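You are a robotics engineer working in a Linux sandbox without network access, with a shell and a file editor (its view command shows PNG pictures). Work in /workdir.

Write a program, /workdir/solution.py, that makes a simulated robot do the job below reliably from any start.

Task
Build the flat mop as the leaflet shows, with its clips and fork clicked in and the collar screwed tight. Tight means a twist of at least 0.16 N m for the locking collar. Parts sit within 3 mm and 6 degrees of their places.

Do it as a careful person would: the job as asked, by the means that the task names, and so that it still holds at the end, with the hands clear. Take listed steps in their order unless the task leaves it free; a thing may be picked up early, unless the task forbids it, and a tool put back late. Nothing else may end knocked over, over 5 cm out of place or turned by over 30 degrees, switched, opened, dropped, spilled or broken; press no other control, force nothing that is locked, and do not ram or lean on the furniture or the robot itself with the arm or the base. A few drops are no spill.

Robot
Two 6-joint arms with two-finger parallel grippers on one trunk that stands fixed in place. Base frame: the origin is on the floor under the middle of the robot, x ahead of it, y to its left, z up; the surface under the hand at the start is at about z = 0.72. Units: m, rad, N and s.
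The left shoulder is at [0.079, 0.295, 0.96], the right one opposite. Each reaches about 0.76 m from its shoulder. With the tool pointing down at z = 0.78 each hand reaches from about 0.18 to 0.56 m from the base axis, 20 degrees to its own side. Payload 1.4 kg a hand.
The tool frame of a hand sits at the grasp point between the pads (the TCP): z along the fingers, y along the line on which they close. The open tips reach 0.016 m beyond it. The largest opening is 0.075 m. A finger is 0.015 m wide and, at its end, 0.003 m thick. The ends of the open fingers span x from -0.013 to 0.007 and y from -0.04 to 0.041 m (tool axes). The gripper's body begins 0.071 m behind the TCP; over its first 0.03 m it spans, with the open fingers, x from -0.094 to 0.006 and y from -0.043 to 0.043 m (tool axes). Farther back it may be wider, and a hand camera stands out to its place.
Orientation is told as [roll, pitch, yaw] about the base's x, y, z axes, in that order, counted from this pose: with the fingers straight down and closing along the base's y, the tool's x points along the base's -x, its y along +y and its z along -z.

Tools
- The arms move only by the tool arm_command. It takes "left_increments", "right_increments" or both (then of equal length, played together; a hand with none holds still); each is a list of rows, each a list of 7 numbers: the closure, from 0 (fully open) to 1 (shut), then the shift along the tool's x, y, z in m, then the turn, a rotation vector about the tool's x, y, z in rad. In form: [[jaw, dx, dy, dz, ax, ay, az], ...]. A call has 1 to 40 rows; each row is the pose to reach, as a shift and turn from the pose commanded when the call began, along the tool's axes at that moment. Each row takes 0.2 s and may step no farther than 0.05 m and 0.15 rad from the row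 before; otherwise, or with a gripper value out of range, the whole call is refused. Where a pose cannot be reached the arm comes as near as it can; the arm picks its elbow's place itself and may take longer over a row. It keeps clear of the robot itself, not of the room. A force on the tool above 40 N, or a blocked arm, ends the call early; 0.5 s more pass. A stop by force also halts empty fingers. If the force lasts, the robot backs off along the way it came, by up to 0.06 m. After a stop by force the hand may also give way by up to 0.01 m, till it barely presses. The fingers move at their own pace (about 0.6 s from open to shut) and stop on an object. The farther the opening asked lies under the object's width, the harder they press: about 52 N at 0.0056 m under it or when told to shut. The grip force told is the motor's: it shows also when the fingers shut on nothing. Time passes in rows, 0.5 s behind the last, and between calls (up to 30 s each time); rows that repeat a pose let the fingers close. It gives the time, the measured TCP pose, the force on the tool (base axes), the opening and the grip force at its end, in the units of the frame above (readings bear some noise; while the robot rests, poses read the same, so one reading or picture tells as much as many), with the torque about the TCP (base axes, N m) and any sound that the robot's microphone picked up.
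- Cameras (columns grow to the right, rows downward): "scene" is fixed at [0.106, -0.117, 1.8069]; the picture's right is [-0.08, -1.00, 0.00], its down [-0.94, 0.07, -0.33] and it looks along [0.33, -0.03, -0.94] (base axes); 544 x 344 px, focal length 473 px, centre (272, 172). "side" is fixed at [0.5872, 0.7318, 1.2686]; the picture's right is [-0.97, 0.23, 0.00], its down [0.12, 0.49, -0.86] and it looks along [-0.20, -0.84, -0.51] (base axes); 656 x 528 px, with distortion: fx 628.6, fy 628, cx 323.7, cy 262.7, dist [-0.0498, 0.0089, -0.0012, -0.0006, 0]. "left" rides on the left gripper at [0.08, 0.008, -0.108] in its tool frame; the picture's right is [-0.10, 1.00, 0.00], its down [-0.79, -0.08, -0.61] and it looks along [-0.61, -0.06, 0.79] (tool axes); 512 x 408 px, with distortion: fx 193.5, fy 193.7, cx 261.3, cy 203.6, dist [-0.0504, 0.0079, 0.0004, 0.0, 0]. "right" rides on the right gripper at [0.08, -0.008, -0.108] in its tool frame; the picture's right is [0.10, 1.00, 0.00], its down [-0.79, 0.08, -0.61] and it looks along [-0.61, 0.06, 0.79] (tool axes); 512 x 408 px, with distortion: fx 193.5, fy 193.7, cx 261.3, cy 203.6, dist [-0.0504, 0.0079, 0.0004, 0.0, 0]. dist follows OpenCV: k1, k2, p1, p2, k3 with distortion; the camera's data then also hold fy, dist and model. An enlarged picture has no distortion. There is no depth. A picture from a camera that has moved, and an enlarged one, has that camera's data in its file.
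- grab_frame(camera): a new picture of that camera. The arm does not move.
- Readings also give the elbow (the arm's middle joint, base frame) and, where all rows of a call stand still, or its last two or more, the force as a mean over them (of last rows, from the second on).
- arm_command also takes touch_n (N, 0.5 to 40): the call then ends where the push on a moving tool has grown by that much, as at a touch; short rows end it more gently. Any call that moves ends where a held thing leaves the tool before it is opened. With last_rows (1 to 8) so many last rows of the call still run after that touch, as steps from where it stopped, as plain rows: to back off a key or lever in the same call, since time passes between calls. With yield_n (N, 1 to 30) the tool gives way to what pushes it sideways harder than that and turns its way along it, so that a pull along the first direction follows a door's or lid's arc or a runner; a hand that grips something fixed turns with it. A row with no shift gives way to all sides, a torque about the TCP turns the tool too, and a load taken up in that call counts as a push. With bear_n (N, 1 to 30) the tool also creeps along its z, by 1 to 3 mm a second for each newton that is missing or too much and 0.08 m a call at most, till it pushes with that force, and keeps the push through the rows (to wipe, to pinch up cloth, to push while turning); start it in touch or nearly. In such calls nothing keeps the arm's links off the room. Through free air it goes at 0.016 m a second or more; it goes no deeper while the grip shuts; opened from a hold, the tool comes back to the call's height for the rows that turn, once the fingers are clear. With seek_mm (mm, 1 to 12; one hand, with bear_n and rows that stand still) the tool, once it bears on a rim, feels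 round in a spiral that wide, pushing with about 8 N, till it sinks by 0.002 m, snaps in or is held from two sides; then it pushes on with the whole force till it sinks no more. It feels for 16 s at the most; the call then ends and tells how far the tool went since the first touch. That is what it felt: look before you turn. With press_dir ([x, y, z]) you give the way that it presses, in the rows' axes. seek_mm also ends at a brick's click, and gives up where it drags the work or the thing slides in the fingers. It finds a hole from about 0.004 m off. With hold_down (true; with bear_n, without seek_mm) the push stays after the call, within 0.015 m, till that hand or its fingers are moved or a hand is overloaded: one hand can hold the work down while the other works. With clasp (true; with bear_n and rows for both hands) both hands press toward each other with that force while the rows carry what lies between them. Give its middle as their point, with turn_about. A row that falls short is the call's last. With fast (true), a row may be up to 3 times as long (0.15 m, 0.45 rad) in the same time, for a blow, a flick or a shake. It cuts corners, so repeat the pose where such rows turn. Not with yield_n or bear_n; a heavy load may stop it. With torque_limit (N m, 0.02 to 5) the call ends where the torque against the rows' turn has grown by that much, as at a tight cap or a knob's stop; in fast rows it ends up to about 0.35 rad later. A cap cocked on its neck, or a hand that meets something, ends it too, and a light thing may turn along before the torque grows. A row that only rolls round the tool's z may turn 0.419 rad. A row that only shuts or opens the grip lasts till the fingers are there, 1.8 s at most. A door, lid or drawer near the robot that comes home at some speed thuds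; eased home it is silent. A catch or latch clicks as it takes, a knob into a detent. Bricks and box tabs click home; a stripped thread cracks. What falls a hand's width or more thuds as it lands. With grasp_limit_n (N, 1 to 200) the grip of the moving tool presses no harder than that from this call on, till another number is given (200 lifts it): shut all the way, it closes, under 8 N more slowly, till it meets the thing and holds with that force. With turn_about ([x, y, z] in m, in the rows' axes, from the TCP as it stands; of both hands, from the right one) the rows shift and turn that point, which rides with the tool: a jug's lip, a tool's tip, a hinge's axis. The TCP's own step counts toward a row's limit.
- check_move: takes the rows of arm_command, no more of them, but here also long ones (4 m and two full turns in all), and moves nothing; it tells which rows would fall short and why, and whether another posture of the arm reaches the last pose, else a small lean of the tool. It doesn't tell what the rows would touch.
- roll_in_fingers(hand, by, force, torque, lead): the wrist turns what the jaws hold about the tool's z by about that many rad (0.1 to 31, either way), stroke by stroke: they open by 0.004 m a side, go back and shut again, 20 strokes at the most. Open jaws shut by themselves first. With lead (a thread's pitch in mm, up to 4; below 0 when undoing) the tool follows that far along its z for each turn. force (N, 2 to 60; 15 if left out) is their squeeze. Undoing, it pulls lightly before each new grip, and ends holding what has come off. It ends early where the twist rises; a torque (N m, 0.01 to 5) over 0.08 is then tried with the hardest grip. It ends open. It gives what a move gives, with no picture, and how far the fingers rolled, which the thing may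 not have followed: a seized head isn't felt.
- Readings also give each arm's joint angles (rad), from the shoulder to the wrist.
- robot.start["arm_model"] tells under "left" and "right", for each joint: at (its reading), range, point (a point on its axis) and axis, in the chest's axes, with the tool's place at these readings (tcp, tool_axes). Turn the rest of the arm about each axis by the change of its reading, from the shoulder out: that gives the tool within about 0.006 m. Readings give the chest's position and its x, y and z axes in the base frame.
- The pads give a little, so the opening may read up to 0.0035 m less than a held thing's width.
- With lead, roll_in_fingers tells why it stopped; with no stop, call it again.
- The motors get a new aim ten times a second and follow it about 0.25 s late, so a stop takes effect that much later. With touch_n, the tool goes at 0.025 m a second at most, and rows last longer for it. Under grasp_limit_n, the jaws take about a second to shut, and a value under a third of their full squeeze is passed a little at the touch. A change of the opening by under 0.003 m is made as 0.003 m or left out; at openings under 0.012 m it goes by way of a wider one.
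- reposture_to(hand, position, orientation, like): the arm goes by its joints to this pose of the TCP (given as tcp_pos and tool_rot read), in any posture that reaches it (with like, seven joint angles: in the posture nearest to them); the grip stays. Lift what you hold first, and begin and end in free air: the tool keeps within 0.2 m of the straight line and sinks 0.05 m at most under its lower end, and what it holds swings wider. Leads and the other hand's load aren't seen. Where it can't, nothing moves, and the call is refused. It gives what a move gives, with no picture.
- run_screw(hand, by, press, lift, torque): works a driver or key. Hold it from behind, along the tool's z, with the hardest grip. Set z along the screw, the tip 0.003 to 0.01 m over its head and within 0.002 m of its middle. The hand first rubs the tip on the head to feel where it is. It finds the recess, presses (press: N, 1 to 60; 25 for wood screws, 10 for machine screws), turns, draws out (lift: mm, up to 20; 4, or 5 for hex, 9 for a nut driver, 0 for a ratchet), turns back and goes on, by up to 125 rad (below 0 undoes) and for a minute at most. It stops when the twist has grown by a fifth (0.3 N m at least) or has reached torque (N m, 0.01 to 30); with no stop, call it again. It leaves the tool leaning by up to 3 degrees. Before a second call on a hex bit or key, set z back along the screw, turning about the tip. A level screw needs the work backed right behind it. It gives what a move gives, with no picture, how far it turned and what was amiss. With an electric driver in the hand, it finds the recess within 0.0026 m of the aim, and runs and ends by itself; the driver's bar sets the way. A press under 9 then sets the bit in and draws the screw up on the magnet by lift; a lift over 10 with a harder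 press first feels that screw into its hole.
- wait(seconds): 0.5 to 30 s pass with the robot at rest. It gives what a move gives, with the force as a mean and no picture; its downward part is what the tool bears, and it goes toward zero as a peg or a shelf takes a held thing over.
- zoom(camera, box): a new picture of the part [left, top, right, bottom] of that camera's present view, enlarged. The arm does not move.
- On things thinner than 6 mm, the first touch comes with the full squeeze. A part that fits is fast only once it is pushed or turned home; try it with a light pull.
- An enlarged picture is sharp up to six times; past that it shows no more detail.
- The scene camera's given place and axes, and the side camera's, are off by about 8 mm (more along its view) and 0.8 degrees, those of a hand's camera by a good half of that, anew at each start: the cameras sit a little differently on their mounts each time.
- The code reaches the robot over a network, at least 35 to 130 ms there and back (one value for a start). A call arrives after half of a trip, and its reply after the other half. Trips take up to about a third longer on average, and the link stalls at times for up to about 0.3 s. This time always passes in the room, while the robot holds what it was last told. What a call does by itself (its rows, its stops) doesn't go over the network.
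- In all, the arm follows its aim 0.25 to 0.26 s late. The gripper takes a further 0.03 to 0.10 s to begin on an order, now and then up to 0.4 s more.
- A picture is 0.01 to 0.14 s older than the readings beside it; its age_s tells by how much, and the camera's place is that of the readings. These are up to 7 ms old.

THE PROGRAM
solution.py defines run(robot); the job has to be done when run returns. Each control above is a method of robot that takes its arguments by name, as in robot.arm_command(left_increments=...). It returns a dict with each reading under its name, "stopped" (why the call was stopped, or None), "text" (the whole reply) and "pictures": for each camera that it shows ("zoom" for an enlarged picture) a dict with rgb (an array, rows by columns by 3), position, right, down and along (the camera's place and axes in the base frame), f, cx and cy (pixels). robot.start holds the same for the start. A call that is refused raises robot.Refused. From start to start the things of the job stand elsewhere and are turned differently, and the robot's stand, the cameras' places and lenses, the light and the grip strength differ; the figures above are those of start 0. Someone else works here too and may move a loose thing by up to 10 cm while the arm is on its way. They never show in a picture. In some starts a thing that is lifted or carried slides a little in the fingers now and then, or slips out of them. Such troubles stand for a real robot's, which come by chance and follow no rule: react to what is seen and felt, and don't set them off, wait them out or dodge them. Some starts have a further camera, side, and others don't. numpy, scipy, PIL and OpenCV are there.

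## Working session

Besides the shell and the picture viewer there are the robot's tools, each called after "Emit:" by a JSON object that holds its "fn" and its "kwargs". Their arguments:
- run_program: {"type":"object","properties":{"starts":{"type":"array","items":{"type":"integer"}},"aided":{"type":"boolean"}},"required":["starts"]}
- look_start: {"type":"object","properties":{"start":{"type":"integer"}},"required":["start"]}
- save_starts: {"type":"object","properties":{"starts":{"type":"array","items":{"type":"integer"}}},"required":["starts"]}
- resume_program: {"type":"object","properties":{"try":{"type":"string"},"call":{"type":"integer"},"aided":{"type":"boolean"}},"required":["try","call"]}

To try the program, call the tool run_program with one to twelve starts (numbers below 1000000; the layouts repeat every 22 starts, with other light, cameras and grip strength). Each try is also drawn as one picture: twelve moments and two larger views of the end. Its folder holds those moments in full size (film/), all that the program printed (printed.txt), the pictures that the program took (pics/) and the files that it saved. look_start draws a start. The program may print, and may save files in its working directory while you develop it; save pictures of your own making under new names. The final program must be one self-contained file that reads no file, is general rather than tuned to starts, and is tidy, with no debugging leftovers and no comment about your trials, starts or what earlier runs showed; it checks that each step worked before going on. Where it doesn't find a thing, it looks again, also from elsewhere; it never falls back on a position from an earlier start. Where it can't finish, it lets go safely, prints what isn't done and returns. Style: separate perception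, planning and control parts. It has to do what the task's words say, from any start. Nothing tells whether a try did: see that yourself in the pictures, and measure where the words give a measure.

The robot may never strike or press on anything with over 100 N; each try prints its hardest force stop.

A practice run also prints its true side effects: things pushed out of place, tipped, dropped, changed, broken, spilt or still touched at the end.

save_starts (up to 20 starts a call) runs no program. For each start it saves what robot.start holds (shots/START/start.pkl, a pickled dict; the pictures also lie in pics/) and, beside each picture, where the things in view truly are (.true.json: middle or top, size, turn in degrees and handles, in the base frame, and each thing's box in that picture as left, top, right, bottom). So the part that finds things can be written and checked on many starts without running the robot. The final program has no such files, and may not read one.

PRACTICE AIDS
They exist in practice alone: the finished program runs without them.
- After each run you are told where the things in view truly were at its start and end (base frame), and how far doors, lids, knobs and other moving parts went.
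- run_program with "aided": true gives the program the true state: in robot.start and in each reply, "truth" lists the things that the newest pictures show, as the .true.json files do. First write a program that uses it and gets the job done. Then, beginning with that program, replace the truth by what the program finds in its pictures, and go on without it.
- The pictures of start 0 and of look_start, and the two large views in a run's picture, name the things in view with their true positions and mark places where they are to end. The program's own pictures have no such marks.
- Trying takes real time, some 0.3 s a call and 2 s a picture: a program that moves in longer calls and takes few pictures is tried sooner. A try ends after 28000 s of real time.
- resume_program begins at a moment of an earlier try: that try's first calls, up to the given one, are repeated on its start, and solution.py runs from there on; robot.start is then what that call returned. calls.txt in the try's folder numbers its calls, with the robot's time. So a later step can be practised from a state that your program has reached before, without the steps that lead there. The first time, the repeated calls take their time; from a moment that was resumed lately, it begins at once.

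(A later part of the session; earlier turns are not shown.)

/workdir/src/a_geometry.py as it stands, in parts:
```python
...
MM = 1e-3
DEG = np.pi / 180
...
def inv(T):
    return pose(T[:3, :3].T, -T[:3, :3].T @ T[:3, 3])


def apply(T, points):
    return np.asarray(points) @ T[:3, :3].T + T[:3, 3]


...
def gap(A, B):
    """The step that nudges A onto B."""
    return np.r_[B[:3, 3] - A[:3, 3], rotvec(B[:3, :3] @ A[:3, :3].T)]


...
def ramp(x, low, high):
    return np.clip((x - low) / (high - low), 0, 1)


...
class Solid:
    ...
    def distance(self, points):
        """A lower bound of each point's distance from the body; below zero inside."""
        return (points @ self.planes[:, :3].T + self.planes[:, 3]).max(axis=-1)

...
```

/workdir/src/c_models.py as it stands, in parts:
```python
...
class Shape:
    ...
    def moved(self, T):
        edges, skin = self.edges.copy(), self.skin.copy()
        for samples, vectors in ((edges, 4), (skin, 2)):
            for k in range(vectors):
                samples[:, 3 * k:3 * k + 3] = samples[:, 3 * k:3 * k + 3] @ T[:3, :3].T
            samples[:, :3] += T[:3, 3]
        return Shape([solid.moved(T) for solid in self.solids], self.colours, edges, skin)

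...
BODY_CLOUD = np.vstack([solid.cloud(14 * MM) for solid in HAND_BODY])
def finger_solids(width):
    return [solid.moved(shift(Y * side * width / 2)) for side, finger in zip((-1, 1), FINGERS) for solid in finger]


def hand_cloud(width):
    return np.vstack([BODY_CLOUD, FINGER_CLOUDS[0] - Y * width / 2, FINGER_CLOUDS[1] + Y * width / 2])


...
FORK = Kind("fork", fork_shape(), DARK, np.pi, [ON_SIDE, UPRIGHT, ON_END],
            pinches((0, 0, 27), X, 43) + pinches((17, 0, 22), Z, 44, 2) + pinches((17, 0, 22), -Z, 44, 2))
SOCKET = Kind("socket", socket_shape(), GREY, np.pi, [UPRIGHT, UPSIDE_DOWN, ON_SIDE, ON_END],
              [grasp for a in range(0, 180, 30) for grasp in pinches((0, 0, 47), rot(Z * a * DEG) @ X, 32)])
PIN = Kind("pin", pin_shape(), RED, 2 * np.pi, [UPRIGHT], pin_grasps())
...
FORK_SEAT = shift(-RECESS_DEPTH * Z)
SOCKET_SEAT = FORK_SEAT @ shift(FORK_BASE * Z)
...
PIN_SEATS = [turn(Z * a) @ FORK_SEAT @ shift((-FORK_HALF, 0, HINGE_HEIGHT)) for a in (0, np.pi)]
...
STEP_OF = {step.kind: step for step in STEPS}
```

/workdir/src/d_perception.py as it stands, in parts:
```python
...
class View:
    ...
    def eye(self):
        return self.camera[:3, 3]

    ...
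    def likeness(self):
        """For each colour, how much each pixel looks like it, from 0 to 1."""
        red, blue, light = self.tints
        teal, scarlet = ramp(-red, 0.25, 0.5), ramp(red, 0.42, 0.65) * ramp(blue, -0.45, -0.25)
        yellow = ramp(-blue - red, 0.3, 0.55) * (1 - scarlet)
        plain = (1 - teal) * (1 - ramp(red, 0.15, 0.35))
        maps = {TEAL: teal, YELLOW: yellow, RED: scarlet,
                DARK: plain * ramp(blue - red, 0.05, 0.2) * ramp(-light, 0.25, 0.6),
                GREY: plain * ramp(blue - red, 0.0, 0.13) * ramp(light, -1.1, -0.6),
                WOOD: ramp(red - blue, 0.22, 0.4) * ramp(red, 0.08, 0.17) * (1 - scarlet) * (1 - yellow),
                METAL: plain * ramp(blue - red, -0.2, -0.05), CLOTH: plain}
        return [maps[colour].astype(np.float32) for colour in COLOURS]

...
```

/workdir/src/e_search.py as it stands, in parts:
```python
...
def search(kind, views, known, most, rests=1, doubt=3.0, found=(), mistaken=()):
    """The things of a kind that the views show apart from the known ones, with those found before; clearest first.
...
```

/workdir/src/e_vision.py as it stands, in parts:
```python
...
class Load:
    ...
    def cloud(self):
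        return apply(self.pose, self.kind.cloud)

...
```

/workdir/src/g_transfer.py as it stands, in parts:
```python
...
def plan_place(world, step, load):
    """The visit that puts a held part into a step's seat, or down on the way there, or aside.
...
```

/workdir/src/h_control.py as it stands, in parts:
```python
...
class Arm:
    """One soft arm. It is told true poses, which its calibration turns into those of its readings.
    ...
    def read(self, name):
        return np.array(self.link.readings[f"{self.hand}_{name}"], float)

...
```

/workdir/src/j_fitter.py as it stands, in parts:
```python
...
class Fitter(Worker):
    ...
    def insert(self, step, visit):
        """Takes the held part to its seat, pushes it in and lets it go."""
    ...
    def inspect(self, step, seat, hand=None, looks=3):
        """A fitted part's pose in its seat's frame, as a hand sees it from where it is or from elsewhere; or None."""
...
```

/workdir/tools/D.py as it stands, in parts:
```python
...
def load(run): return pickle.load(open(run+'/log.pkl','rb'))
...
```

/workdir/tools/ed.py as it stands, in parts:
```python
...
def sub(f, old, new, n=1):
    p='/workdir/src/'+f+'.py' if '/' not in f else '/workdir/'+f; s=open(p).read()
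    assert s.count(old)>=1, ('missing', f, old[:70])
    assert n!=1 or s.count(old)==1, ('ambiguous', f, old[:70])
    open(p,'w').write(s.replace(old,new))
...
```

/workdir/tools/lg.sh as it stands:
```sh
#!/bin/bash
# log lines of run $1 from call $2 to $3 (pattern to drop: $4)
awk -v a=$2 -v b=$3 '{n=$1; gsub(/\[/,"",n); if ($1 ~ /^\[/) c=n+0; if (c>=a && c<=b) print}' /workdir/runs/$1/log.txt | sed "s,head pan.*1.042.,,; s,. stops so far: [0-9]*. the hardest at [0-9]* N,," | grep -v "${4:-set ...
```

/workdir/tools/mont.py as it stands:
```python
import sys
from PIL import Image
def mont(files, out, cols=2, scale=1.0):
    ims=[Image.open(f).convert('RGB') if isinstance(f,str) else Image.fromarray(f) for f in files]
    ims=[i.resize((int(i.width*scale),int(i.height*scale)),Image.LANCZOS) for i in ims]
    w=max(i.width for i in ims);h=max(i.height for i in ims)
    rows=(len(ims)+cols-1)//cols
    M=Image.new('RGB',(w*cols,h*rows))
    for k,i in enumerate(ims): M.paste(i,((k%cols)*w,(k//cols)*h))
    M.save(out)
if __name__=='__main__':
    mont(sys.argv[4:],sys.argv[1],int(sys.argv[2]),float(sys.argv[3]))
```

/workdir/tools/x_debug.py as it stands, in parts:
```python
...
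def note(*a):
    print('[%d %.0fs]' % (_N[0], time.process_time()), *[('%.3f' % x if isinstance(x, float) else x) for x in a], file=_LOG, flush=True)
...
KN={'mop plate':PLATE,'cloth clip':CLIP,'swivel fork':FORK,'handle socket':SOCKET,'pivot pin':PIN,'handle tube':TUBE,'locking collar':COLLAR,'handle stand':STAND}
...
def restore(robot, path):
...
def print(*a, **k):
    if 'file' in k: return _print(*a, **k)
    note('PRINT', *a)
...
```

View /workdir/view/a.png

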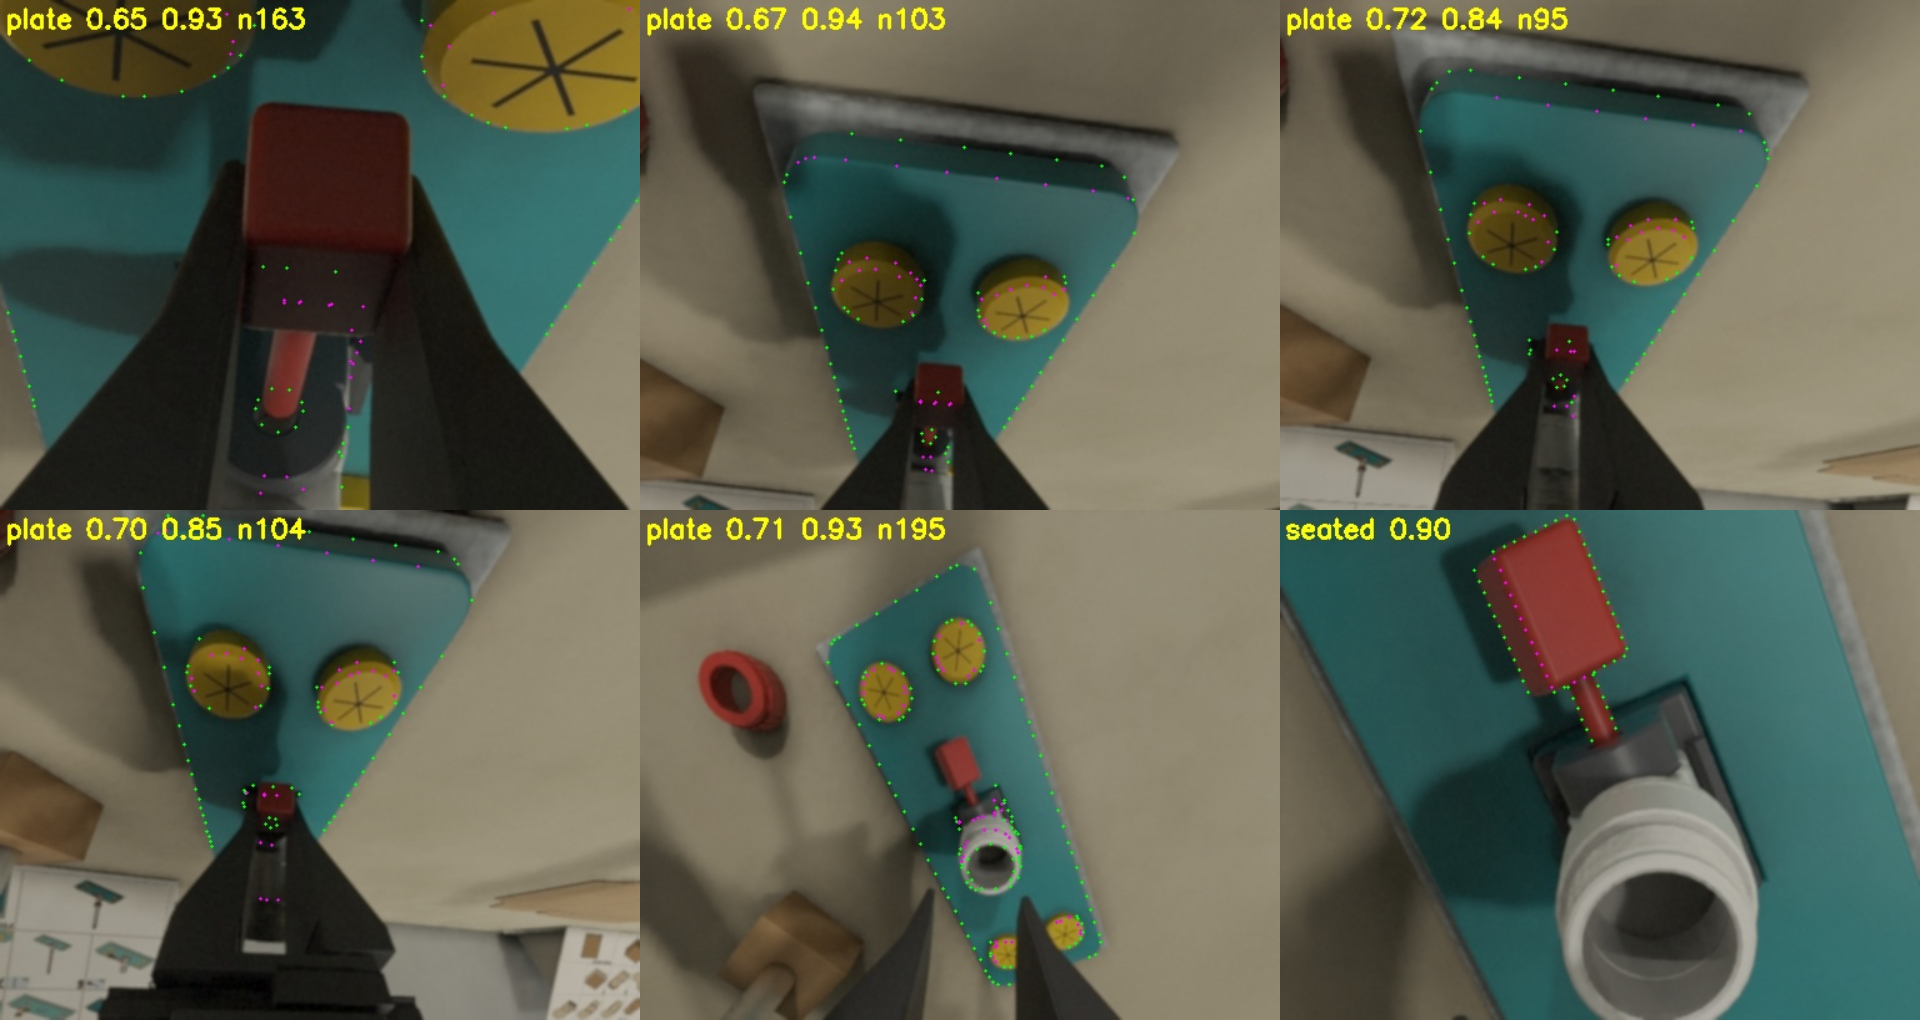

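```bash
cd /workdir; cat > /tmp/a.py <<'E'
import cv2,numpy as np,json,glob
d='/workdir/runs/033_start27/pics/'
import os
print(sorted(os.listdir(d))[:5], len(os.listdir(d)))
d='/workdir/runs/033_start27/'
ims=[]
for f,(cx,cy) in [('fit_411_plate.jpg',(240,330)),('fit_413_plate.jpg',(240,320)),('fit_415_plate.jpg',(230,290)),('fit_417_plate.jpg',(220,245))]:
    i=cv2.imread(d+f); print(i.shape)
    s=i.shape[1]/512
    x,y=int(cx*s),int(cy*s); r=int(60*s)
    ims.append(cv2.resize(i[max(y-r,0):y+r,x-r:x+r],(480,480),interpolation=cv2.INTER_CUBIC))
cv2.imwrite('/workdir/view/a.png',np.hstack(ims))
E
python /tmp/a.py; grep -c . runs/033_start27/calls.txt; sed -n 408,422p runs/033_start27/calls.txt | cut -c1-200
```

```text
['000_left.json', '000_left.png', '000_right.json', '000_right.png', '000_scene.json'] 426
(410, 512, 3)
(410, 512, 3)
(410, 512, 3)
(410, 512, 3)
1052
408 690.1 s zoom
409 690.4 s zoom
410 692.4 s arm_command
411 692.5 s zoom
412 694.7 s arm_command
413 694.8 s zoom
414 697.1 s arm_command
415 697.2 s zoom
416 699.5 s arm_command
417 699.6 s zoom
418 701.7 s arm_command
419 703.4 s arm_command
420 705.0 s arm_command
421 706.0 s arm_command
422 708.8 s arm_command
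```

View /workdir/view/a.png

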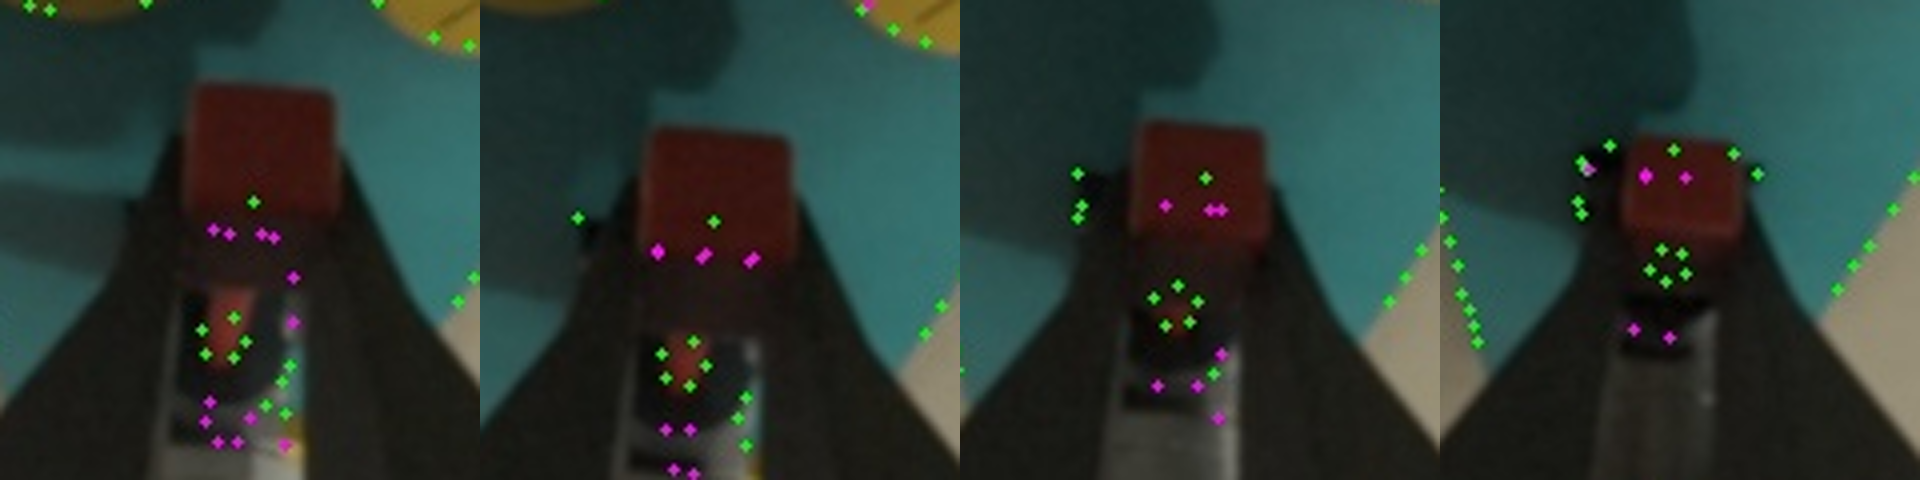

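```bash
cd /workdir; cat tools/S.py tools/py; cat > /tmp/a.py <<'E'
from D import *
for f in sorted(glob.glob('/workdir/runs/03*/rec/*_load.pkl')):
    pass
import re,itertools
for run in sorted(glob.glob('/workdir/runs/03[0-3]_*')):
    rs=[f for f in sorted(glob.glob(run+'/rec/*_load.pkl')) if pickle.load(open(f,'rb'))['kind']=='pin']
    if not rs: continue
    log=open(run+'/log.txt').read()
    # last load before first IN pin
    m=re.search(r'\[(\d+) \d+s\] IN pin',log)
    if not m: continue
    n=int(m.group(1))
    f=[f for f in rs if int(f.split('/')[-1].split('_')[0])<n][-1]
    d=pickle.load(open(f,'rb'))
    tool=PIN_SEATS[0]@inv(d['result'])
    w=d['width']
    cl=apply(tool,hand_cloud(w)); nb=len(BODY_CLOUD)
    fine=apply(tool,np.vstack([s.cloud(1.5*MM) for s in finger_solids(w)]))
    so=[s.moved(SOCKET_SEAT) for s in SOCKET.shape.solids]; fo=[s.moved(FORK_SEAT) for s in FORK.shape.solids]
    lack=re.findall(r'\] LACK (\S+) (\[[^\]]*\])',log[m.start():])[:2]
    print(run[-11:], 'w%.0f'%(w*1000),'tilt %.0f'%np.degrees(np.arccos(-tool[2,2])), 'tool x along pin %.2f'%tool[0,0],'z along pin %.2f'%tool[0,2], 'sock body %.1f fing %.1f fine %.1f'%tuple(1000*min(s.distance(c).min() for s in so) for c in (cl[:nb],cl[nb:],fine)), 'fork %.1f'%(1000*min(s.distance(fine).min() for s in fo)), lack, 'pop' in log)
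E
tools/py /tmp/a.py
```

```text
import sys; sys.path.insert(0,'/workdir/tools')
import glob as _g
for _f in sorted(_g.glob('/workdir/src/[a-z]_*.py')): exec(compile(open(_f).read(),_f,'exec'))
from mont import mont
import pickle,time,glob,json
np.set_printoptions(precision=3,suppress=True,linewidth=170)
#!/bin/bash
OMP_NUM_THREADS=1 OPENBLAS_NUM_THREADS=1 PYTHONPATH=$PYTHONPATH:/workdir/tools exec python "$@"
031_start10 w16 tilt 55 tool x along pin -0.57 z along pin 0.82 sock body 44.7 fing 21.7 fine 21.7 fork 15.2 [('2.174', '[ 3.6  1.7 -2.1]'), ('1.857', '[2.9 1.4 1.4]')] False
031_start11 w16 tilt 26 tool x along pin -0.90 z along pin 0.44 sock body 22.4 fing 2.9 fine 1.9 fork 4.1 [('0.370', '[ 2.6  0.9 -0.7]'), ('-0.203', '[ 2.6 -0.1 -0.1]')] False
031_start13 w16 tilt 0 tool x along pin 1.00 z along pin 0.00 sock body 15.2 fing 13.5 fine 13.5 fork 7.3 [('-0.644', '[1.6 1.4 0.2]'), ('-0.853', '[1.9 2.4 0.1]')] True
031_start14 w16 tilt 0 tool x along pin 1.00 z along pin -0.00 sock body 14.5 fing 13.2 fine 12.9 fork 7.0 [('-0.009', '[-1.6 -3.   1. ]'), ('-0.960', '[ 0.9 -0.1 -0.3]')] False
/031_start9 w16 tilt 11 tool x along pin 0.98 z along pin -0.19 sock body 11.1 fing 6.2 fine 4.7 fork 6.4 [('0.676', '[-1.4  1.6  0.6]'), ('-0.248', '[-0.1  1.1 -0.2]')] False
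033_start22 w16 tilt 0 tool x along pin 1.00 z along pin -0.00 sock body 16.1 fing 15.0 fine 14.5 fork 8.7 [('-0.418', '[1.6 2.5 0.7]'), ('-2.650', '[-0.1  0.5  0.8]')] False
033_start23 w16 tilt 8 tool x along pin 0.99 z along pin -0.13 sock body 12.2 fing 7.7 fine 6.5 fork 5.2 [('0.294', '[-3.6  1.8  0.9]'), ('-1.358', '[ 0.6 -1.6 -1. ]')] False
033_start24 w16 tilt 0 tool x along pin 1.00 z along pin 0.00 sock body 15.6 fing 13.9 fine 13.9 fork 7.7 [('0.238', '[-2.9 -0.3  1.1]'), ('-3.235', '[-2.9  1.2  0.1]')] False
033_start25 w16 tilt 11 tool x along pin 0.98 z along pin -0.20 sock body 11.3 fing 5.3 fine 4.0 fork 5.4 [('0.911', '[-3.4 -1.4  0.5]'), ('0.604', '[-1.3 -1.1  0.4]')] False
033_start26 w16 tilt 4 tool x along pin 1.00 z along pin 0.07 sock body 23.1 fing 17.9 fine 17.1 fork 10.3 [] False
033_start27 w16 tilt 26 tool x along pin -0.90 z along pin 0.44 sock body 23.3 fing 2.3 fine 2.1 fork 3.8 [('6.696', '[ 6.   1.1 -4. ]'), ('5.253', '[ 4.3  1.4 -5.2]')] True
```

```bash
cd /workdir; cat tools/build.py tools/ed.py; ls runs/033_start27/ck_*; cat > tools/x_trace.py <<'E'
_play = Arm.play
def _play_traced(self, aims, *a, **k):
    try: return _play(self, aims, *a, **k)
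    finally:
        w = _W[0]
        if w and w.load and w.load.kind is PIN:
            part = self.tool @ w.load.pose
            seat = min((w.world.plate @ s for s in PIN_SEATS), key=lambda T: np.linalg.norm(gap(T, part)))
            g = gap(np.eye(4), inv(seat) @ part)
            d = {KN.get(t['name']): t for t in self.link.readings.get('truth', [])}
            note('   ~', g[:3] * 1000, g[3:] / DEG, 'lead', (self.aim - self.reading)[:3, 3] @ seat[:3, :3] * 1000, 'F', self.push @ seat[:3, :3],
                 ' '.join('%s %s y%s t%s' % (k.name[:2], d[k]['centre'], d[k]['yaw'], d[k]['tilt']) for k in (PIN, SOCKET, FORK) if k in d))
Arm.play = _play_traced
E
cat > tools/x_full.py <<'E'
@guarded
def run(robot):
    w = _W[0] = restore(robot, '/workdir/runs/033_start27/ck_394.pkl')
    visit = plan_place(w.world, STEP_OF[PIN], w.load)
    w.insert(STEP_OF[PIN], visit)
    w.inspect(STEP_OF[PIN], visit.station.seat)
E
python tools/build.py tools/x_debug.py tools/x_trace.py tools/x_full.py
```

```text
import glob,sys
def build(extra=None,out='/workdir/solution.py',upto=None):
    fs=[f for f in sorted(glob.glob('/workdir/src/[a-z]_*.py')) if upto is None or f.split('/')[-1][0]<=upto]
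    s='\n\n'.join(open(f).read().strip('\n')+'\n' for f in fs)
    for e in (extra or []): s+='\n\n'+open(e).read()
    if out: open(out,'w').write(s)
    return s
if __name__=='__main__': build(sys.argv[1:])
import re
def sub(f, old, new, n=1):
    p='/workdir/src/'+f+'.py' if '/' not in f else '/workdir/'+f; s=open(p).read()
    assert s.count(old)>=1, ('missing', f, old[:70])
    assert n!=1 or s.count(old)==1, ('ambiguous', f, old[:70])
    open(p,'w').write(s.replace(old,new))
def define(f, name, new, indent=0):
    """replace a def/class (with its body) by new text"""
    p='/workdir/src/'+f+'.py' if '/' not in f else '/workdir/'+f; L=open(p).read().split('\n'); pre=' '*indent
    idx=[i for i,l in enumerate(L) if re.match(pre+r'(def|class) '+name+r'\b',l)]
    assert len(idx)==1,(f,name,idx)
    i=idx[0]; j=i+1
    while j<len(L) and (not L[j].strip() or L[j].startswith(pre+' ')): j+=1
    while not L[j-1].strip(): j-=1
    if not new.strip():
        while j<len(L) and not L[j].strip(): j+=1
        L[i:j]=[]
    else: L[i:j]=new.strip('\n').split('\n')
    open(p,'w').write('\n'.join(L))
runs/033_start27/ck_053.pkl
runs/033_start27/ck_065.pkl
runs/033_start27/ck_082.pkl
runs/033_start27/ck_115.pkl
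runs/033_start27/ck_131.pkl
runs/033_start27/ck_147.pkl
runs/033_start27/ck_213.pkl
runs/033_start27/ck_229.pkl
runs/033_start27/ck_255.pkl
runs/033_start27/ck_294.pkl
runs/033_start27/ck_337.pkl
runs/033_start27/ck_351.pkl
runs/033_start27/ck_381.pkl
runs/033_start27/ck_394.pkl
runs/033_start27/ck_508.pkl
runs/033_start27/ck_524.pkl
runs/033_start27/ck_601.pkl
runs/033_start27/ck_615.pkl
runs/033_start27/ck_635.pkl
runs/033_start27/ck_672.pkl
runs/033_start27/ck_721.pkl
```

Emit:
{"fn": "resume_program", "kwargs": {"try": "033_start27", "call": 393, "aided": true}}

```text
start 27: the program ran to its end; ended at 713 s after 29 calls; force stops 0; side effects: none; picture: runs/034_start27/film.png
truly, at the start (base frame, m): mop plate middle [0.41, -0.107, 0.729], turned -168.0 degrees; handle socket middle [0.645, -0.304, 0.759], turned -56.0 degrees; pivot pin middle [0.614, -0.088, 0.728], turned -143.0 degrees; handle tube middle [0.481, -0.281, 0.834], turned -56.0 degrees; cloth clip middle [0.5, 0.135, 0.73], turned -147.0 degrees; cloth clip middle [0.541, 0.057, 0.73], turned 12.0 degrees; cloth clip middle [0.621, 0.058, 0.73], turned -107.0 degrees; cloth clip middle [0.575, 0.198, 0.73], turned -5.0 degrees; swivel fork middle [0.367, 0.061, 0.736], turned 71.0 degrees; locking collar middle [0.305, -0.238, 0.733], turned -25.0 degrees; brown card box right back ear middle [0.422, 0.578, 0.721], turned to 0.0 degrees (shut 90.0, open 0.0); brown card box right lid wing middle [0.432, 0.471, 0.721], turned to 0.0 degrees (shut 90.0, open 0.0); handle stand middle [0.481, -0.281, 0.745], turned -56.0 degrees; brown card box right side middle [0.422, 0.687, 0.721], turned to 0.0 degrees (shut 90.0, open 0.0); brown card box lid middle [0.533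, 0.474, 0.721], turned to 0.0 degrees (shut 90.0, open 0.0); brown card box back wall middle [0.533, 0.578, 0.721], turned to -0.0 degrees (shut 90.0, open 0.0)
truly, at the end (base frame, m): mop plate middle [0.413, -0.111, 0.729], turned -168.0 degrees; handle socket middle [0.413, -0.111, 0.784], turned 12.0 degrees; pivot pin middle [0.391, -0.115, 0.762], turned -168.0 degrees; handle tube middle [0.481, -0.281, 0.834], turned -56.0 degrees; cloth clip middle [0.501, -0.069, 0.739], turned -74.0 degrees; cloth clip middle [0.51, -0.114, 0.739], turned -53.0 degrees; cloth clip middle [0.324, -0.153, 0.739], turned -172.0 degrees; cloth clip middle [0.315, -0.108, 0.739], turned 160.0 degrees; swivel fork middle [0.413, -0.111, 0.752], turned 12.0 degrees; locking collar middle [0.305, -0.238, 0.733], turned -25.0 degrees; handle stand middle [0.481, -0.281, 0.745], turned -56.0 degrees; brown card box right lid wing middle [0.432, 0.471, 0.721], turned to 0.0 degrees (shut 90.0, open 0.0); brown card box right back ear middle [0.422, 0.578, 0.721], turned to 0.0 degrees (shut 90.0, open 0.0); brown card box lid flap middle [0.533, 0.375, 0.721], turned to 0.0 degrees (shut 90.0, open 0.0); brown card box lid middle [0.533, 0.474, 0.721], turned to 0.0 degrees (shut 90.0, open 0.0)
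truly, parts that move: brown card box right back ear turns from 90 (shut) to 0 (open) degrees: 0 at the start, 0 to 0 on the way, 0 at the end; brown card box right lid wing turns from 90 (shut) to 0 (open) degrees: 0 at the start, 0 to 0 on the way, 0 at the end; brown card box right side turns from 90 (shut) to 0 (open) degrees: 0 at the start, 0 to 0 on the way, 0 at the end; brown card box lid turns from 90 (shut) to 0 (open) degrees: 0 at the start, 0 to 0 on the way, 0 at the end; brown card box back wall turns from 90 (shut) to 0 (open) degrees: -0 at the start, -0 to -0 on the way, -0 at the end; brown card box lid flap turns from 90 (shut) to 0 (open) degrees: 0 at the start, 0 to 0 on the way, 0 at the end; brown card box left lid wing turns from 90 (shut) to 0 (open) degrees: 0 at the start, 0 to 0 on the way, 0 at the end
```

```bash
cd /workdir; tools/lg.sh 034_start27 390 430 'fused\|slid?\|PRINT' 220
```

```text
[394] plan r26 cost 1.397 at [0.38 -0.12 0.78] spare 191
[395] ~ [-42.24 501.17 263.33] [2.9 -9.67 8.42] lead [2.08 3.66 -11.55] F [-0.68 0.65 -0.1] pi [0.611, -0.088, 0.748] y-144.0 t1 so [0.412, -0.111, 0.783] y14.0 t0 fo [0.412, -0.111, 0.751] y13.0 t0
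[396] ~ [-68.54 -3.95 -8.63] [-2.06 1.22 0.71] lead [4.33 3.72 8.25] F [-1.08 -0.29 1.8] pi [0.335, -0.132, 0.755] y-167.0 t3 so [0.412, -0.111, 0.783] y14.0 t0 fo [0.412, -0.111, 0.751] y13.0 t0
[397] ~ [-62.03 -3.74 -6.82] [-2.4 0.92 0.47] lead [5.9 3.41 6.58] F [0.35 0.23 0.2] pi [0.34, -0.13, 0.757] y-167.0 t3 so [0.412, -0.111, 0.783] y14.0 t0 fo [0.412, -0.111, 0.751] y13.0 t0
[397] settle [-5.22 -4.53 -7.56]
[398] load 0.89 0.69 n69 [0.86 0.34 -0.83 -0.13 -0.05 -0.11] err [4.5 0.7 -1.2] true [0.34, -0.13, 0.757] yaw -167.0 tilt 3
[399] plate 0.76 0.88 n173 err [2.1 -1.2 -1.] true [0.412, -0.111, 0.729] yaw -168.0 tilt 0 yaw 11.5
[399] line 0 [-11.42 -2.25 -6.75] [2.29 -0.18 -0.99]
[400] ~ [-49.54 -0.21 -0.34] [0.13 -0.16 -0.4] lead [5.4 2.85 6.83] F [0.51 0.51 -0.5] pi [0.351, -0.124, 0.764] y-168.0 t1 so [0.412, -0.111, 0.783] y14.0 t0 fo [0.412, -0.111, 0.751] y13.0 t0
[400] settle [0.56 0. 0.5]
[401] ~ [-50.58 -0.29 -1.99] [0.16 0.2 0.08] lead [6.12 2.95 8.21] F [1.84 -0.48 0.3] pi [0.35, -0.125, 0.762] y-168.0 t2 so [0.412, -0.111, 0.783] y14.0 t0 fo [0.412, -0.111, 0.751] y13.0 t0
[401] settle [-0.51 0.09 -1.43]
[402] ~ [-49.96 0.08 -1.11] [-0.15 0.02 0.16] lead [5.67 2.55 7.84] F [2.23 -0.56 -0.2] pi [0.351, -0.124, 0.763] y-168.0 t1 so [0.412, -0.111, 0.783] y14.0 t0 fo [0.412, -0.111, 0.751] y13.0 t0
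[402] settle [0. 0.64 -0.4]
[403] ~ [-50.78 -1.02 -0.2] [0.01 0.02 -0.05] lead [6.46 3.5 7.06] F [1.72 -1.07 -0.7] pi [0.35, -0.125, 0.764] y-168.0 t1 so [0.412, -0.111, 0.783] y14.0 t0 fo [0.412, -0.111, 0.751] y13.0 t0
[403] settle [-0.55 -0.76 0.5]
[404] ~ [-50.51 -0.14 -0.23] [0.01 0.07 -0.05] lead [6.33 2.74 7.06] F [2.49 0.2 -0.5] pi [0.35, -0.125, 0.764] y-168.0 t1 so [0.412, -0.111, 0.783] y14.0 t0 fo [0.412, -0.111, 0.751] y13.0 t0
[404] settle [-0.45 0.15 0.43]
[405] load 0.87 0.64 n69 [0.82 0.3 -0.71 -0.01 -0.02 0.13] err [4.7 0.7 -1.4] true [0.35, -0.125, 0.764] yaw -168.0 tilt 1
[406] plate 0.73 0.94 n164 err [1.6 -1.2 -0.7] true [0.412, -0.111, 0.729] yaw -168.0 tilt 0 yaw 11.6
[406] line 1 [-0.02 -0.23 0.05] [-0.01 0.04 0.32]
[407] ~ [-39.67 -0.77 -1.37] [-0.11 0.22 -0.43] lead [6.82 3. 8.31] F [1.71 0.36 -0.5] pi [0.361, -0.123, 0.763] y-168.0 t1 so [0.412, -0.111, 0.783] y14.0 t0 fo [0.412, -0.111, 0.751] y13.0 t0
[408] plate 0.76 0.94 n92 err [1.5 -0.9 -0.5] true [0.412, -0.111, 0.729] yaw -168.0 tilt 0 yaw 11.7
[408] IN pin entered 6.843 of 7.000 [1.71 0.36 -0.5]
[409] ~ [-27.96 -0.45 -1.28] [-0.09 0.24 -0.6] lead [5.83 2.4 8.49] F [1.77 0.14 -0.7] pi [0.371, -0.12, 0.763] y-168.0 t2 so [0.412, -0.111, 0.783] y14.0 t0 fo [0.412, -0.111, 0.751] y13.0 t0
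[410] plate 0.75 0.92 n98 err [1.5 -1.2 -0.5] true [0.412, -0.111, 0.729] yaw -168.0 tilt 0 yaw 11.7
[410] IN pin entered 18.017 of 17.000 [1.77 0.15 -0.7]
[411] ~ [-18.64 0.08 -1.22] [-0. 0.55 -0.34] lead [7.54 1.92 8.59] F [1.51 -0.11 0.9] pi [0.381, -0.118, 0.763] y-168.0 t2 so [0.413, -0.111, 0.783] y14.0 t0 fo [0.412, -0.111, 0.751] y13.0 t0
[412] plate 0.75 0.82 n98 err [1.5 -1.5 -0.3] true [0.412, -0.111, 0.729] yaw -168.0 tilt 0 yaw 11.7
[412] IN pin entered 27.374 of 29.000 [1.51 -0.11 0.9]
[413] ~ [-6.87 -0.42 -1.61] [0.08 0.97 -0.3] lead [9.47 2.36 9.13] F [3.12 0.27 -0.6] pi [0.392, -0.116, 0.763] y-168.0 t2 so [0.413, -0.111, 0.783] y14.0 t0 fo [0.412, -0.111, 0.751] y13.0 t0
[414] plate 0.76 0.83 n98 err [2. -1.7 -0.7] true [0.412, -0.111, 0.729] yaw -168.0 tilt 0 yaw 11.5
[414] IN pin entered 38.746 of 41.000 [3.12 0.28 -0.6]
[415] cmd right 6 {} F [-5.1 -0.9 5.2] T [0.01 -0.1 -0.01] w 15.1 | heard: pop
[415] ~ [-5.06 0.01 -0.61] [0.01 2.13 0.37] lead [16.46 1.99 7.96] F [5.18 -0.14 -5.2] pi [0.394, -0.115, 0.764] y-167.0 t4 so [0.416, -0.11, 0.784] y12.0 t3 fo [0.414, -0.111, 0.752] y12.0 t3
[415] LACK 5.121 [5.1 0.9 -5.2]
[416] ~ [-5.01 0.24 -0.47] [-1. 2.14 0.71] lead [14.3 1.93 6.24] F [4.75 0.25 -3.4] pi [0.394, -0.115, 0.764] y-167.0 t4 so [0.416, -0.11, 0.784] y12.0 t3 fo [0.414, -0.111, 0.752] y12.0 t3
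[416] LACK 5.072 [4.6 1.2 -3.4] ['pop']
[417] ~ [-5.85 0.41 -0.85] [-2.43 1.99 1.15] lead [0.86 -0.28 0.5] F [3.02 0.81 -4.6] pi [0.394, -0.115, 0.764] y-167.0 t4 so [0.416, -0.11, 0.784] y12.0 t3 fo [0.414, -0.111, 0.752] y12.0 t3
[418] cmd right 1 {} F [-1.6 -0.2 2.1] T [0.04 0.05 0.02] w 32.0 | 
[422] plate 0.71 0.93 n186 err [-2. 0.6 1.5] true [0.413, -0.111, 0.729] yaw -168.0 tilt 0 yaw 11.8
[423] SEATED pin [-10.99 -0.11 -1.07 -19.45 -3.29 -0.27] 0.788 err [10.1 2.4 1.9] true [0.391, -0.115, 0.762] yaw -168.0 tilt 21
[423] END
```

```bash
cd /workdir; grep -ho "heard: .*" runs/*/log.txt | sort | uniq -c; grep -B3 -A3 "heard: pop" runs/031_start13/log.txt | cut -c1-170; cat tools/s6.py tools/s5.py
```

```text
      6 heard: pop
      1 heard: pop / stops so far: 1, the hardest at 40 N
    110 heard: snap
      2 heard: snap / stopped in row 6 (left hand): the arm was blocked; the commanded pose is now the measured one
      1 heard: snap / stopped in row 9 (right hand): the arm was blocked (hand on something outside); the commanded pose is now the measured one
      1 heard: snap / stops so far: 1 / stopped in row 6 (left hand): the arm was blocked; the commanded pose is now the measured one
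      3 heard: snap / stops so far: 1, the hardest at 40 N
      1 heard: thud
[141 15s] PRESS 14 [428.25 -94.09 741.01] [  0.4   0.3 -13.3] []
[142 15s]   cmd left 5 {} F [ 0.9 -0.3 17.3] T [ 0.02 -0.34  0.08] w 26.4 | heard: snap
[142 15s] PRESS 18 [427.91 -94.16 739.25] [ -0.9   0.3 -17.3] ['snap']
[143 15s]   cmd left 10 {} F [-1.3  1.4  0.8] T [-0.03 -0.02 -0.01] w 26.4 | heard: pop
[144 15s]   cmd left 1 {} F [ 0.8 -0.4  1.5] T [ 0.04 -0.05  0.03] w 44.4 | 
[146 15s]   plate 0.70 0.98 n277 err [5.3 0.7 0.9] true [0.401, -0.189, 0.729] yaw -93.0 tilt 0 yaw 87.8
[147 16s] SEATED clip [-0.04  0.11  1.55 -0.25 -0.5   0.02] 0.501 err [3.8 0.8 0.4] true [0.429, -0.095, 0.739] yaw -134.0 tilt 0
from D import *
import re
ims=[]
for r in recs('0[23]*/rec/*_thing.pkl','socket'):
    m=re.search(r'yaw (\S+) tilt (\S+)',r.truth)
    if not m: continue
    ty=float(m[1]); T=r.result
    if abs(wrap(heading(T[:3,0])-ty*DEG,np.pi))>45*DEG: T=T@turn(Z*np.pi/2)
    prior=belief((0.02,0.02,2.5*MM),(0.6*DEG,0.6*DEG,0.3))
    a=fit_edges(SOCKET.shape,T,[r.view],prior,2*MM,r.blockers); b=fit_edges(SOCKET.shape,T@turn(Z*np.pi/2),[r.view],prior,2*MM,r.blockers)
    e=unit(apply(inv(a.pose),r.view.eye)-SOCKET_HOLE*Z)
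    d=(hole_darkness(a.pose,r.view),hole_darkness(b.pose,r.view))
    print(r.file[14:].replace('/rec/',' ')[:-10],'eye',np.abs(e).round(2),'sup %.2f %.2f'%(a.support,b.support),'dark %.2f %.2f'%d,'yawerr %.1f'%np.degrees(wrap(heading(a.pose[:3,0])-ty*DEG,np.pi)),'WRONG'*(d[0]<=d[1]))
    if d[0]-d[1]<0.25: im=big(r.view,SOCKET.shape,a.pose,2,0.6,r.file[18:25]); s=min(400/im.shape[0],400/im.shape[1]); ims.append(cv2.resize(im,None,fx=s,fy=s))
sheet(ims[-10:],5)
from D import *
from multiprocessing import Pool
def one(f):
    r=Rec(f); L=Load('right',r.kind,r.width,None,r.pose,getattr(r,"gripped",r.pose))
    out=[]; globals()['note']=lambda *a: out.append(a)
    import S; S.note=lambda *a: out.append(a)
    try: res=sight_load(r.view,r.tool,L,r.blockers)
    except Trouble as e: return f,r.kind.name,None,None,None,r.truth
    P=shift(PADS); d=gap(P,res.pose@inv(r.pose)@P)
    return f,r.kind.name,d,out,res.gripped is not L.gripped,r.truth+' now %.0f'%np.degrees(angle((r.tool@res.pose)[:3,2],Z))
fs=sorted(glob.glob('/workdir/runs/0[23]*/rec/*_load.pkl'))
R=Pool(2).map(one,fs)
for k in BY:
    s=[o[3][0][1] for o in R if o[1]==k and o[3]]
    if s: print(k,len(s),np.percentile(s,[0,5,25,50]))
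for f,k,d,out,slid,tr in R:
    if d is None: print(f,'NOT SEEN'); continue
    if slid or len(out)>1: print(f[14:].replace('/rec/',' ')[:-9],k,(d[:3]*1000).round(1),(d[3:]/DEG).round(1),[(round(a[1],2),round(a[2],2)) for a in out],slid,tr[tr.find('tilt'):])
```

```bash
cd /workdir; rm -rf src_bak_033; cp -r src src_bak_033; (tools/py tools/s6.py | awk '{print $4,$5,$6,$7,$8,$9,$10,$11,$12,$13,$14,$15,$16}' | sort | tail -60) 2>&1; tools/py tools/s5.py | tail -25 > /tmp/s5_before.txt; head -30 /tmp/s5_before.txt | cut -c1-170
```

```text
[0. 0.13 0.99] sup 0.93 0.94 dark 0.15 0.15 yawerr 26.0 WRONG 
[0. 0.34 0.94] sup 0.97 0.86 dark 0.15 0.15 yawerr -0.6 WRONG 
[0. 0.85 0.53] sup 0.87 0.75 dark 0.15 -0.10 yawerr 0.9  
[0.01 0.34 0.94] sup 0.97 0.83 dark 0.15 0.15 yawerr -1.2 WRONG 
[0.02 0.34 0.94] sup 0.96 0.88 dark 0.15 0.15 yawerr -0.9 WRONG 
[0.02 0.37 0.93] sup 0.96 0.86 dark 0.15 0.06 yawerr -0.1  
[0.02 0.68 0.74] sup 0.93 0.80 dark 0.15 0.04 yawerr 4.9  
[0.02 0.7 0.71] sup 0.90 0.78 dark 0.15 0.03 yawerr 4.7  
[0.05 0.22 0.97] sup 0.91 0.92 dark 0.15 0.15 yawerr -0.1 WRONG 
[0.16 0.31 0.94] sup 0.93 0.86 dark 0.15 0.15 yawerr -0.4 WRONG 
[0.18 0.28 0.95] sup 0.98 0.93 dark 0.15 0.15 yawerr 0.4 WRONG 
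[0.19 0.34 0.92] sup 0.98 0.91 dark 0.15 0.15 yawerr -0.4 WRONG 
[0.23 0.3 0.93] sup 0.96 0.94 dark 0.15 0.15 yawerr -1.1 WRONG 
[0.28 0.11 0.95] sup 0.19 0.18 dark 0.15 0.15 yawerr -39.4 WRONG 
[0.28 0.26 0.92] sup 0.95 0.94 dark 0.15 0.15 yawerr -0.8 WRONG 
[0.28 0.47 0.84] sup 0.89 0.80 dark 0.15 0.12 yawerr -0.5  
[0.28 0.74 0.61] sup 0.90 0.77 dark 0.15 0.02 yawerr 0.2  
[0.29 0.63 0.73] sup 0.91 0.78 dark 0.15 0.03 yawerr -0.3  
[0.35 0.03 0.94] sup 0.88 0.98 dark 0.15 0.15 yawerr -0.6 WRONG 
[0.37 0.03 0.93] sup 0.89 0.98 dark 0.49 0.15 yawerr -0.4  
[0.44 0.8 0.41] sup 0.11 0.12 dark -0.00 0.03 yawerr -1.3 WRONG 
[0.55 0.27 0.79] sup 0.86 0.87 dark 0.57 0.15 yawerr 1.0  
[0.56 0.23 0.8 ] sup 0.86 0.90 dark 0.60 0.15 yawerr 1.4 
[0.58 0.38 0.72] sup 0.78 0.77 dark 0.95 -0.01 yawerr -1.2  
[0.67 0.4 0.63] sup 0.87 0.85 dark 1.02 0.10 yawerr 1.1  
[0.68 0.41 0.61] sup 0.80 0.75 dark 1.17 0.02 yawerr -1.2  
[0.79 0.08 0.6 ] sup 0.82 0.83 dark 1.16 0.15 yawerr -1.1 
[0.8 0.05 0.59] sup 0.82 0.84 dark 1.28 0.15 yawerr -0.1  
[0.84 0.08 0.54] sup 0.78 0.79 dark 1.26 0.15 yawerr -1.3  
[0.85 0.02 0.52] sup 0.81 0.79 dark 1.23 0.15 yawerr 0.3  
029_start10 410 pin [1.5 0.1 2.9] [0.2 3.4 0.3] [(np.float64(0.51), np.float64(0.84))] True tilt 4 now 3
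031_start10 333 clip [ 0.6 -0.  -0.7] [ 0.   0.5 -0. ] [(np.float64(0.4), np.float64(0.4)), (np.float64(0.4), np.float64(0.4))] False tilt 3 now 3
031_start10 339 clip [ 0.5 -0.1 -0.5] [ 0.1  0.3 -0. ] [(np.float64(0.41), np.float64(0.43)), (np.float64(0.41), np.float64(0.48))] False tilt 1 now 1
031_start10 346 clip [ 0.7  0.  -0.8] [-0.   0.3  0. ] [(np.float64(0.42), np.float64(0.44)), (np.float64(0.42), np.float64(0.43))] False tilt 0 now 0
031_start10 483 pin [-5.8  0.1  4.2] [ 0.3 -0.9  0.5] [(np.float64(0.12), np.float64(0.58))] True tilt 1 now 1
031_start10 796 collar [-1.4 -0.   1.3] [ 0.1 -0.2  0.1] [(np.float64(0.42), np.float64(0.58)), (np.float64(0.42), np.float64(0.58))] False tilt 3 now 3
031_start10 830 collar [-0.  0.  0.] [ 0. -0.  0.] [(np.float64(0.43), np.float64(0.53)), (np.float64(0.43), np.float64(0.56))] False tilt 3 now 3
031_start11 122 clip [ 0.5 -0.1 -1.3] [-0.  -0.1 -0. ] [(np.float64(0.43), np.float64(0.6)), (np.float64(0.43), np.float64(0.6))] False tilt 1 now 0
031_start9 069 clip [ 0.4  0.  -0.4] [0.  0.4 0. ] [(np.float64(0.36), np.float64(0.28)), (np.float64(0.36), np.float64(0.27))] False tilt 0 now 0
031_start9 074 clip [ 0.4 -0.  -0.4] [ 0.   0.3 -0. ] [(np.float64(0.37), np.float64(0.27)), (np.float64(0.37), np.float64(0.4))] False tilt 1 now 0
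031_start9 202 fork [-4.4  0.  -4. ] [-0.1 -0.9 -0.1] [(np.float64(0.34), np.float64(0.59))] True tilt 89 now 89
033_start22 099 clip [-0.1  0.   0.3] [-0.  -0.1  0. ] [(np.float64(0.38), np.float64(0.4)), (np.float64(0.38), np.float64(0.33))] False tilt 0 now 0
033_start22 105 clip [ 0.1 -0.  -0.1] [-0.  0. -0.] [(np.float64(0.41), np.float64(0.39)), (np.float64(0.41), np.float64(0.35))] False tilt 0 now 0
033_start24 186 clip [-7.6 -0.7  8.1] [ 0.2  2.7 -0.2] [(np.float64(0.13), np.float64(0.62))] True tilt 1 now 3
033_start24 189 clip [ 0.3 -0.1 -0.4] [-0.   0.2  0. ] [(np.float64(0.38), np.float64(0.37)), (np.float64(0.38), np.float64(0.35))] False tilt 3 now 0
033_start24 192 clip [-0.9  0.1  1.4] [-0.1 18.7  0. ] [(np.float64(0.37), np.float64(0.37)), (np.float64(0.37), np.float64(0.56))] True tilt 3 now 18
033_start24 208 clip [-3.6 -0.2  5.5] [-0.2 -8.2  0.4] [(np.float64(0.24), np.float64(0.37)), (np.float64(0.24), np.float64(0.44))] True tilt 22 now 8
033_start25 077 clip [ 0.1 -0.  -0.1] [ 0. -0. -0.] [(np.float64(0.42), np.float64(0.42)), (np.float64(0.42), np.float64(0.32))] False tilt 0 now 0
033_start25 460 collar [ 0.1 -0.  -0.2] [-0.1  0.1 -0. ] [(np.float64(0.41), np.float64(0.46)), (np.float64(0.41), np.float64(0.51))] False tilt 1 now 0
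033_start26 066 clip [-0.2  0.3  0.2] [-0.3 -0.   0.2] [(np.float64(0.41), np.float64(0.42)), (np.float64(0.41), np.float64(0.38))] False tilt 4 now 1
033_start26 069 clip [ 0.  -0.   0.1] [ 0.   0.1 -0. ] [(np.float64(0.44), np.float64(0.45)), (np.float64(0.44), np.float64(0.36))] False tilt 3 now 0
033_start26 073 clip [ 0.   0.2 -0. ] [ 0.1 -0.1 -0. ] [(np.float64(0.44), np.float64(0.47)), (np.float64(0.44), np.float64(0.45))] False tilt 3 now 1
033_start27 068 clip [ 0.3 -0.1 -0.5] [-0.1  0.   0. ] [(np.float64(0.44), np.float64(0.44)), (np.float64(0.44), np.float64(0.42))] False tilt 1 now 0
033_start27 072 clip [ 0.1 -0.  -0.2] [-0.1  0.1  0.1] [(np.float64(0.45), np.float64(0.45)), (np.float64(0.45), np.float64(0.42))] False tilt 1 now 0
033_start27 676 collar [-0.2  0.1  0.2] [-0. -0.  0.] [(np.float64(0.45), np.float64(0.54)), (np.float64(0.45), np.float64(0.51))] False tilt 3 now 3
```

```bash
cd /workdir; cat > /tmp/e.py <<'E'
import sys; sys.path.insert(0,'/workdir/tools')
from ed import *
# likeness
sub('d_perception', "yellow = ramp(-blue - red, 0.3, 0.55) * (1 - scarlet)", "yellow = ramp(-blue - red, 0.3, 0.55) * (1 - scarlet) * ramp(-blue, 0.2, 0.45)")
E
python /tmp/e.py; tools/py tools/s5.py > /tmp/s5_after.txt; cut -c1-170 /tmp/s5_after.txt | sed 's/np.float64//g' | head -40
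```

```text
clip 376 [0.131 0.524 0.734 0.797]
fork 110 [0.339 0.475 0.697 0.787]
socket 66 [0.476 0.533 0.648 0.687]
pin 377 [0.122 0.734 0.884 0.903]
tube 77 [0.437 0.727 0.818 0.871]
collar 135 [0.412 0.469 0.531 0.619]
025_start5 392 tube [ 5.6 -0.1  1.5] [0.6 4.2 0.2] [((0.44), (0.88))] True tilt 1 now 1
025_start5 397 tube [ 4.6 -0.2  2.1] [ 0.1  3.5 -0. ] [((0.67), (0.92))] True tilt 3 now 3
025_start6 249 fork [-1.8  0.1  0.6] [ 0.1  0.6 -0.1] [((0.41), (0.54)), ((0.41), (0.54))] False tilt 90 now 90
026_start6 296 fork [0.4 0.2 0.2] [-0.1 -0.3  0.1] [((0.43), (0.43)), ((0.43), (0.35))] False tilt 90 now 90
027_start8 249 fork [-1.1 -0.   1.7] [-0.1 -0.1  0.3] [((0.36), (0.44)), ((0.36), (0.44))] False tilt 89 now 89
029_start10 410 pin [1.5 0.1 2.9] [0.2 3.4 0.3] [((0.51), (0.84))] True tilt 4 now 3
031_start10 483 pin [-5.8  0.1  4.2] [ 0.3 -0.9  0.5] [((0.12), (0.58))] True tilt 1 now 1
031_start10 796 collar [-1.4 -0.   1.3] [ 0.1 -0.2  0.1] [((0.42), (0.58)), ((0.42), (0.58))] False tilt 3 now 3
031_start10 830 collar [-0.  0.  0.] [ 0. -0.  0.] [((0.43), (0.53)), ((0.43), (0.56))] False tilt 3 now 3
031_start11 119 clip [-1.7  0.4  3.6] [-0.1  1.4  0. ] [((0.65), (0.84))] True tilt 1 now 1
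031_start14 144 clip [ 2.1 -0.1 -2.9] [-0.5 -0.6  0.6] [((0.61), (0.79))] True tilt 2 now 1
031_start14 149 clip [ 1.7 -0.5 -2.8] [-0.8  1.2  1.1] [((0.66), (0.84))] True tilt 2 now 2
031_start14 154 clip [ 0.6 -0.3 -0.7] [-0.6  2.3  0.9] [((0.62), (0.84))] True tilt 2 now 3
031_start9 202 fork [-4.4  0.  -4. ] [-0.1 -0.9 -0.1] [((0.34), (0.59))] True tilt 89 now 89
033_start24 186 clip [-7.6 -0.7  8.1] [ 0.2  2.7 -0.2] [((0.13), (0.62))] True tilt 1 now 3
033_start24 208 clip [ 6.   0.4 -8.9] [  0.1 -21.9  -0.3] [((0.26), (0.35)), ((0.26), (0.62))] True tilt 22 now 22
033_start25 460 collar [ 0.1 -0.  -0.2] [-0.1  0.1 -0. ] [((0.41), (0.46)), ((0.41), (0.51))] False tilt 1 now 0
033_start26 066 clip [-0.2  0.3  0.2] [-0.3 -0.   0.2] [((0.41), (0.42)), ((0.41), (0.38))] False tilt 4 now 1
033_start27 676 collar [-0.2  0.1  0.2] [-0. -0.  0.] [((0.45), (0.54)), ((0.45), (0.51))] False tilt 3 now 3
```

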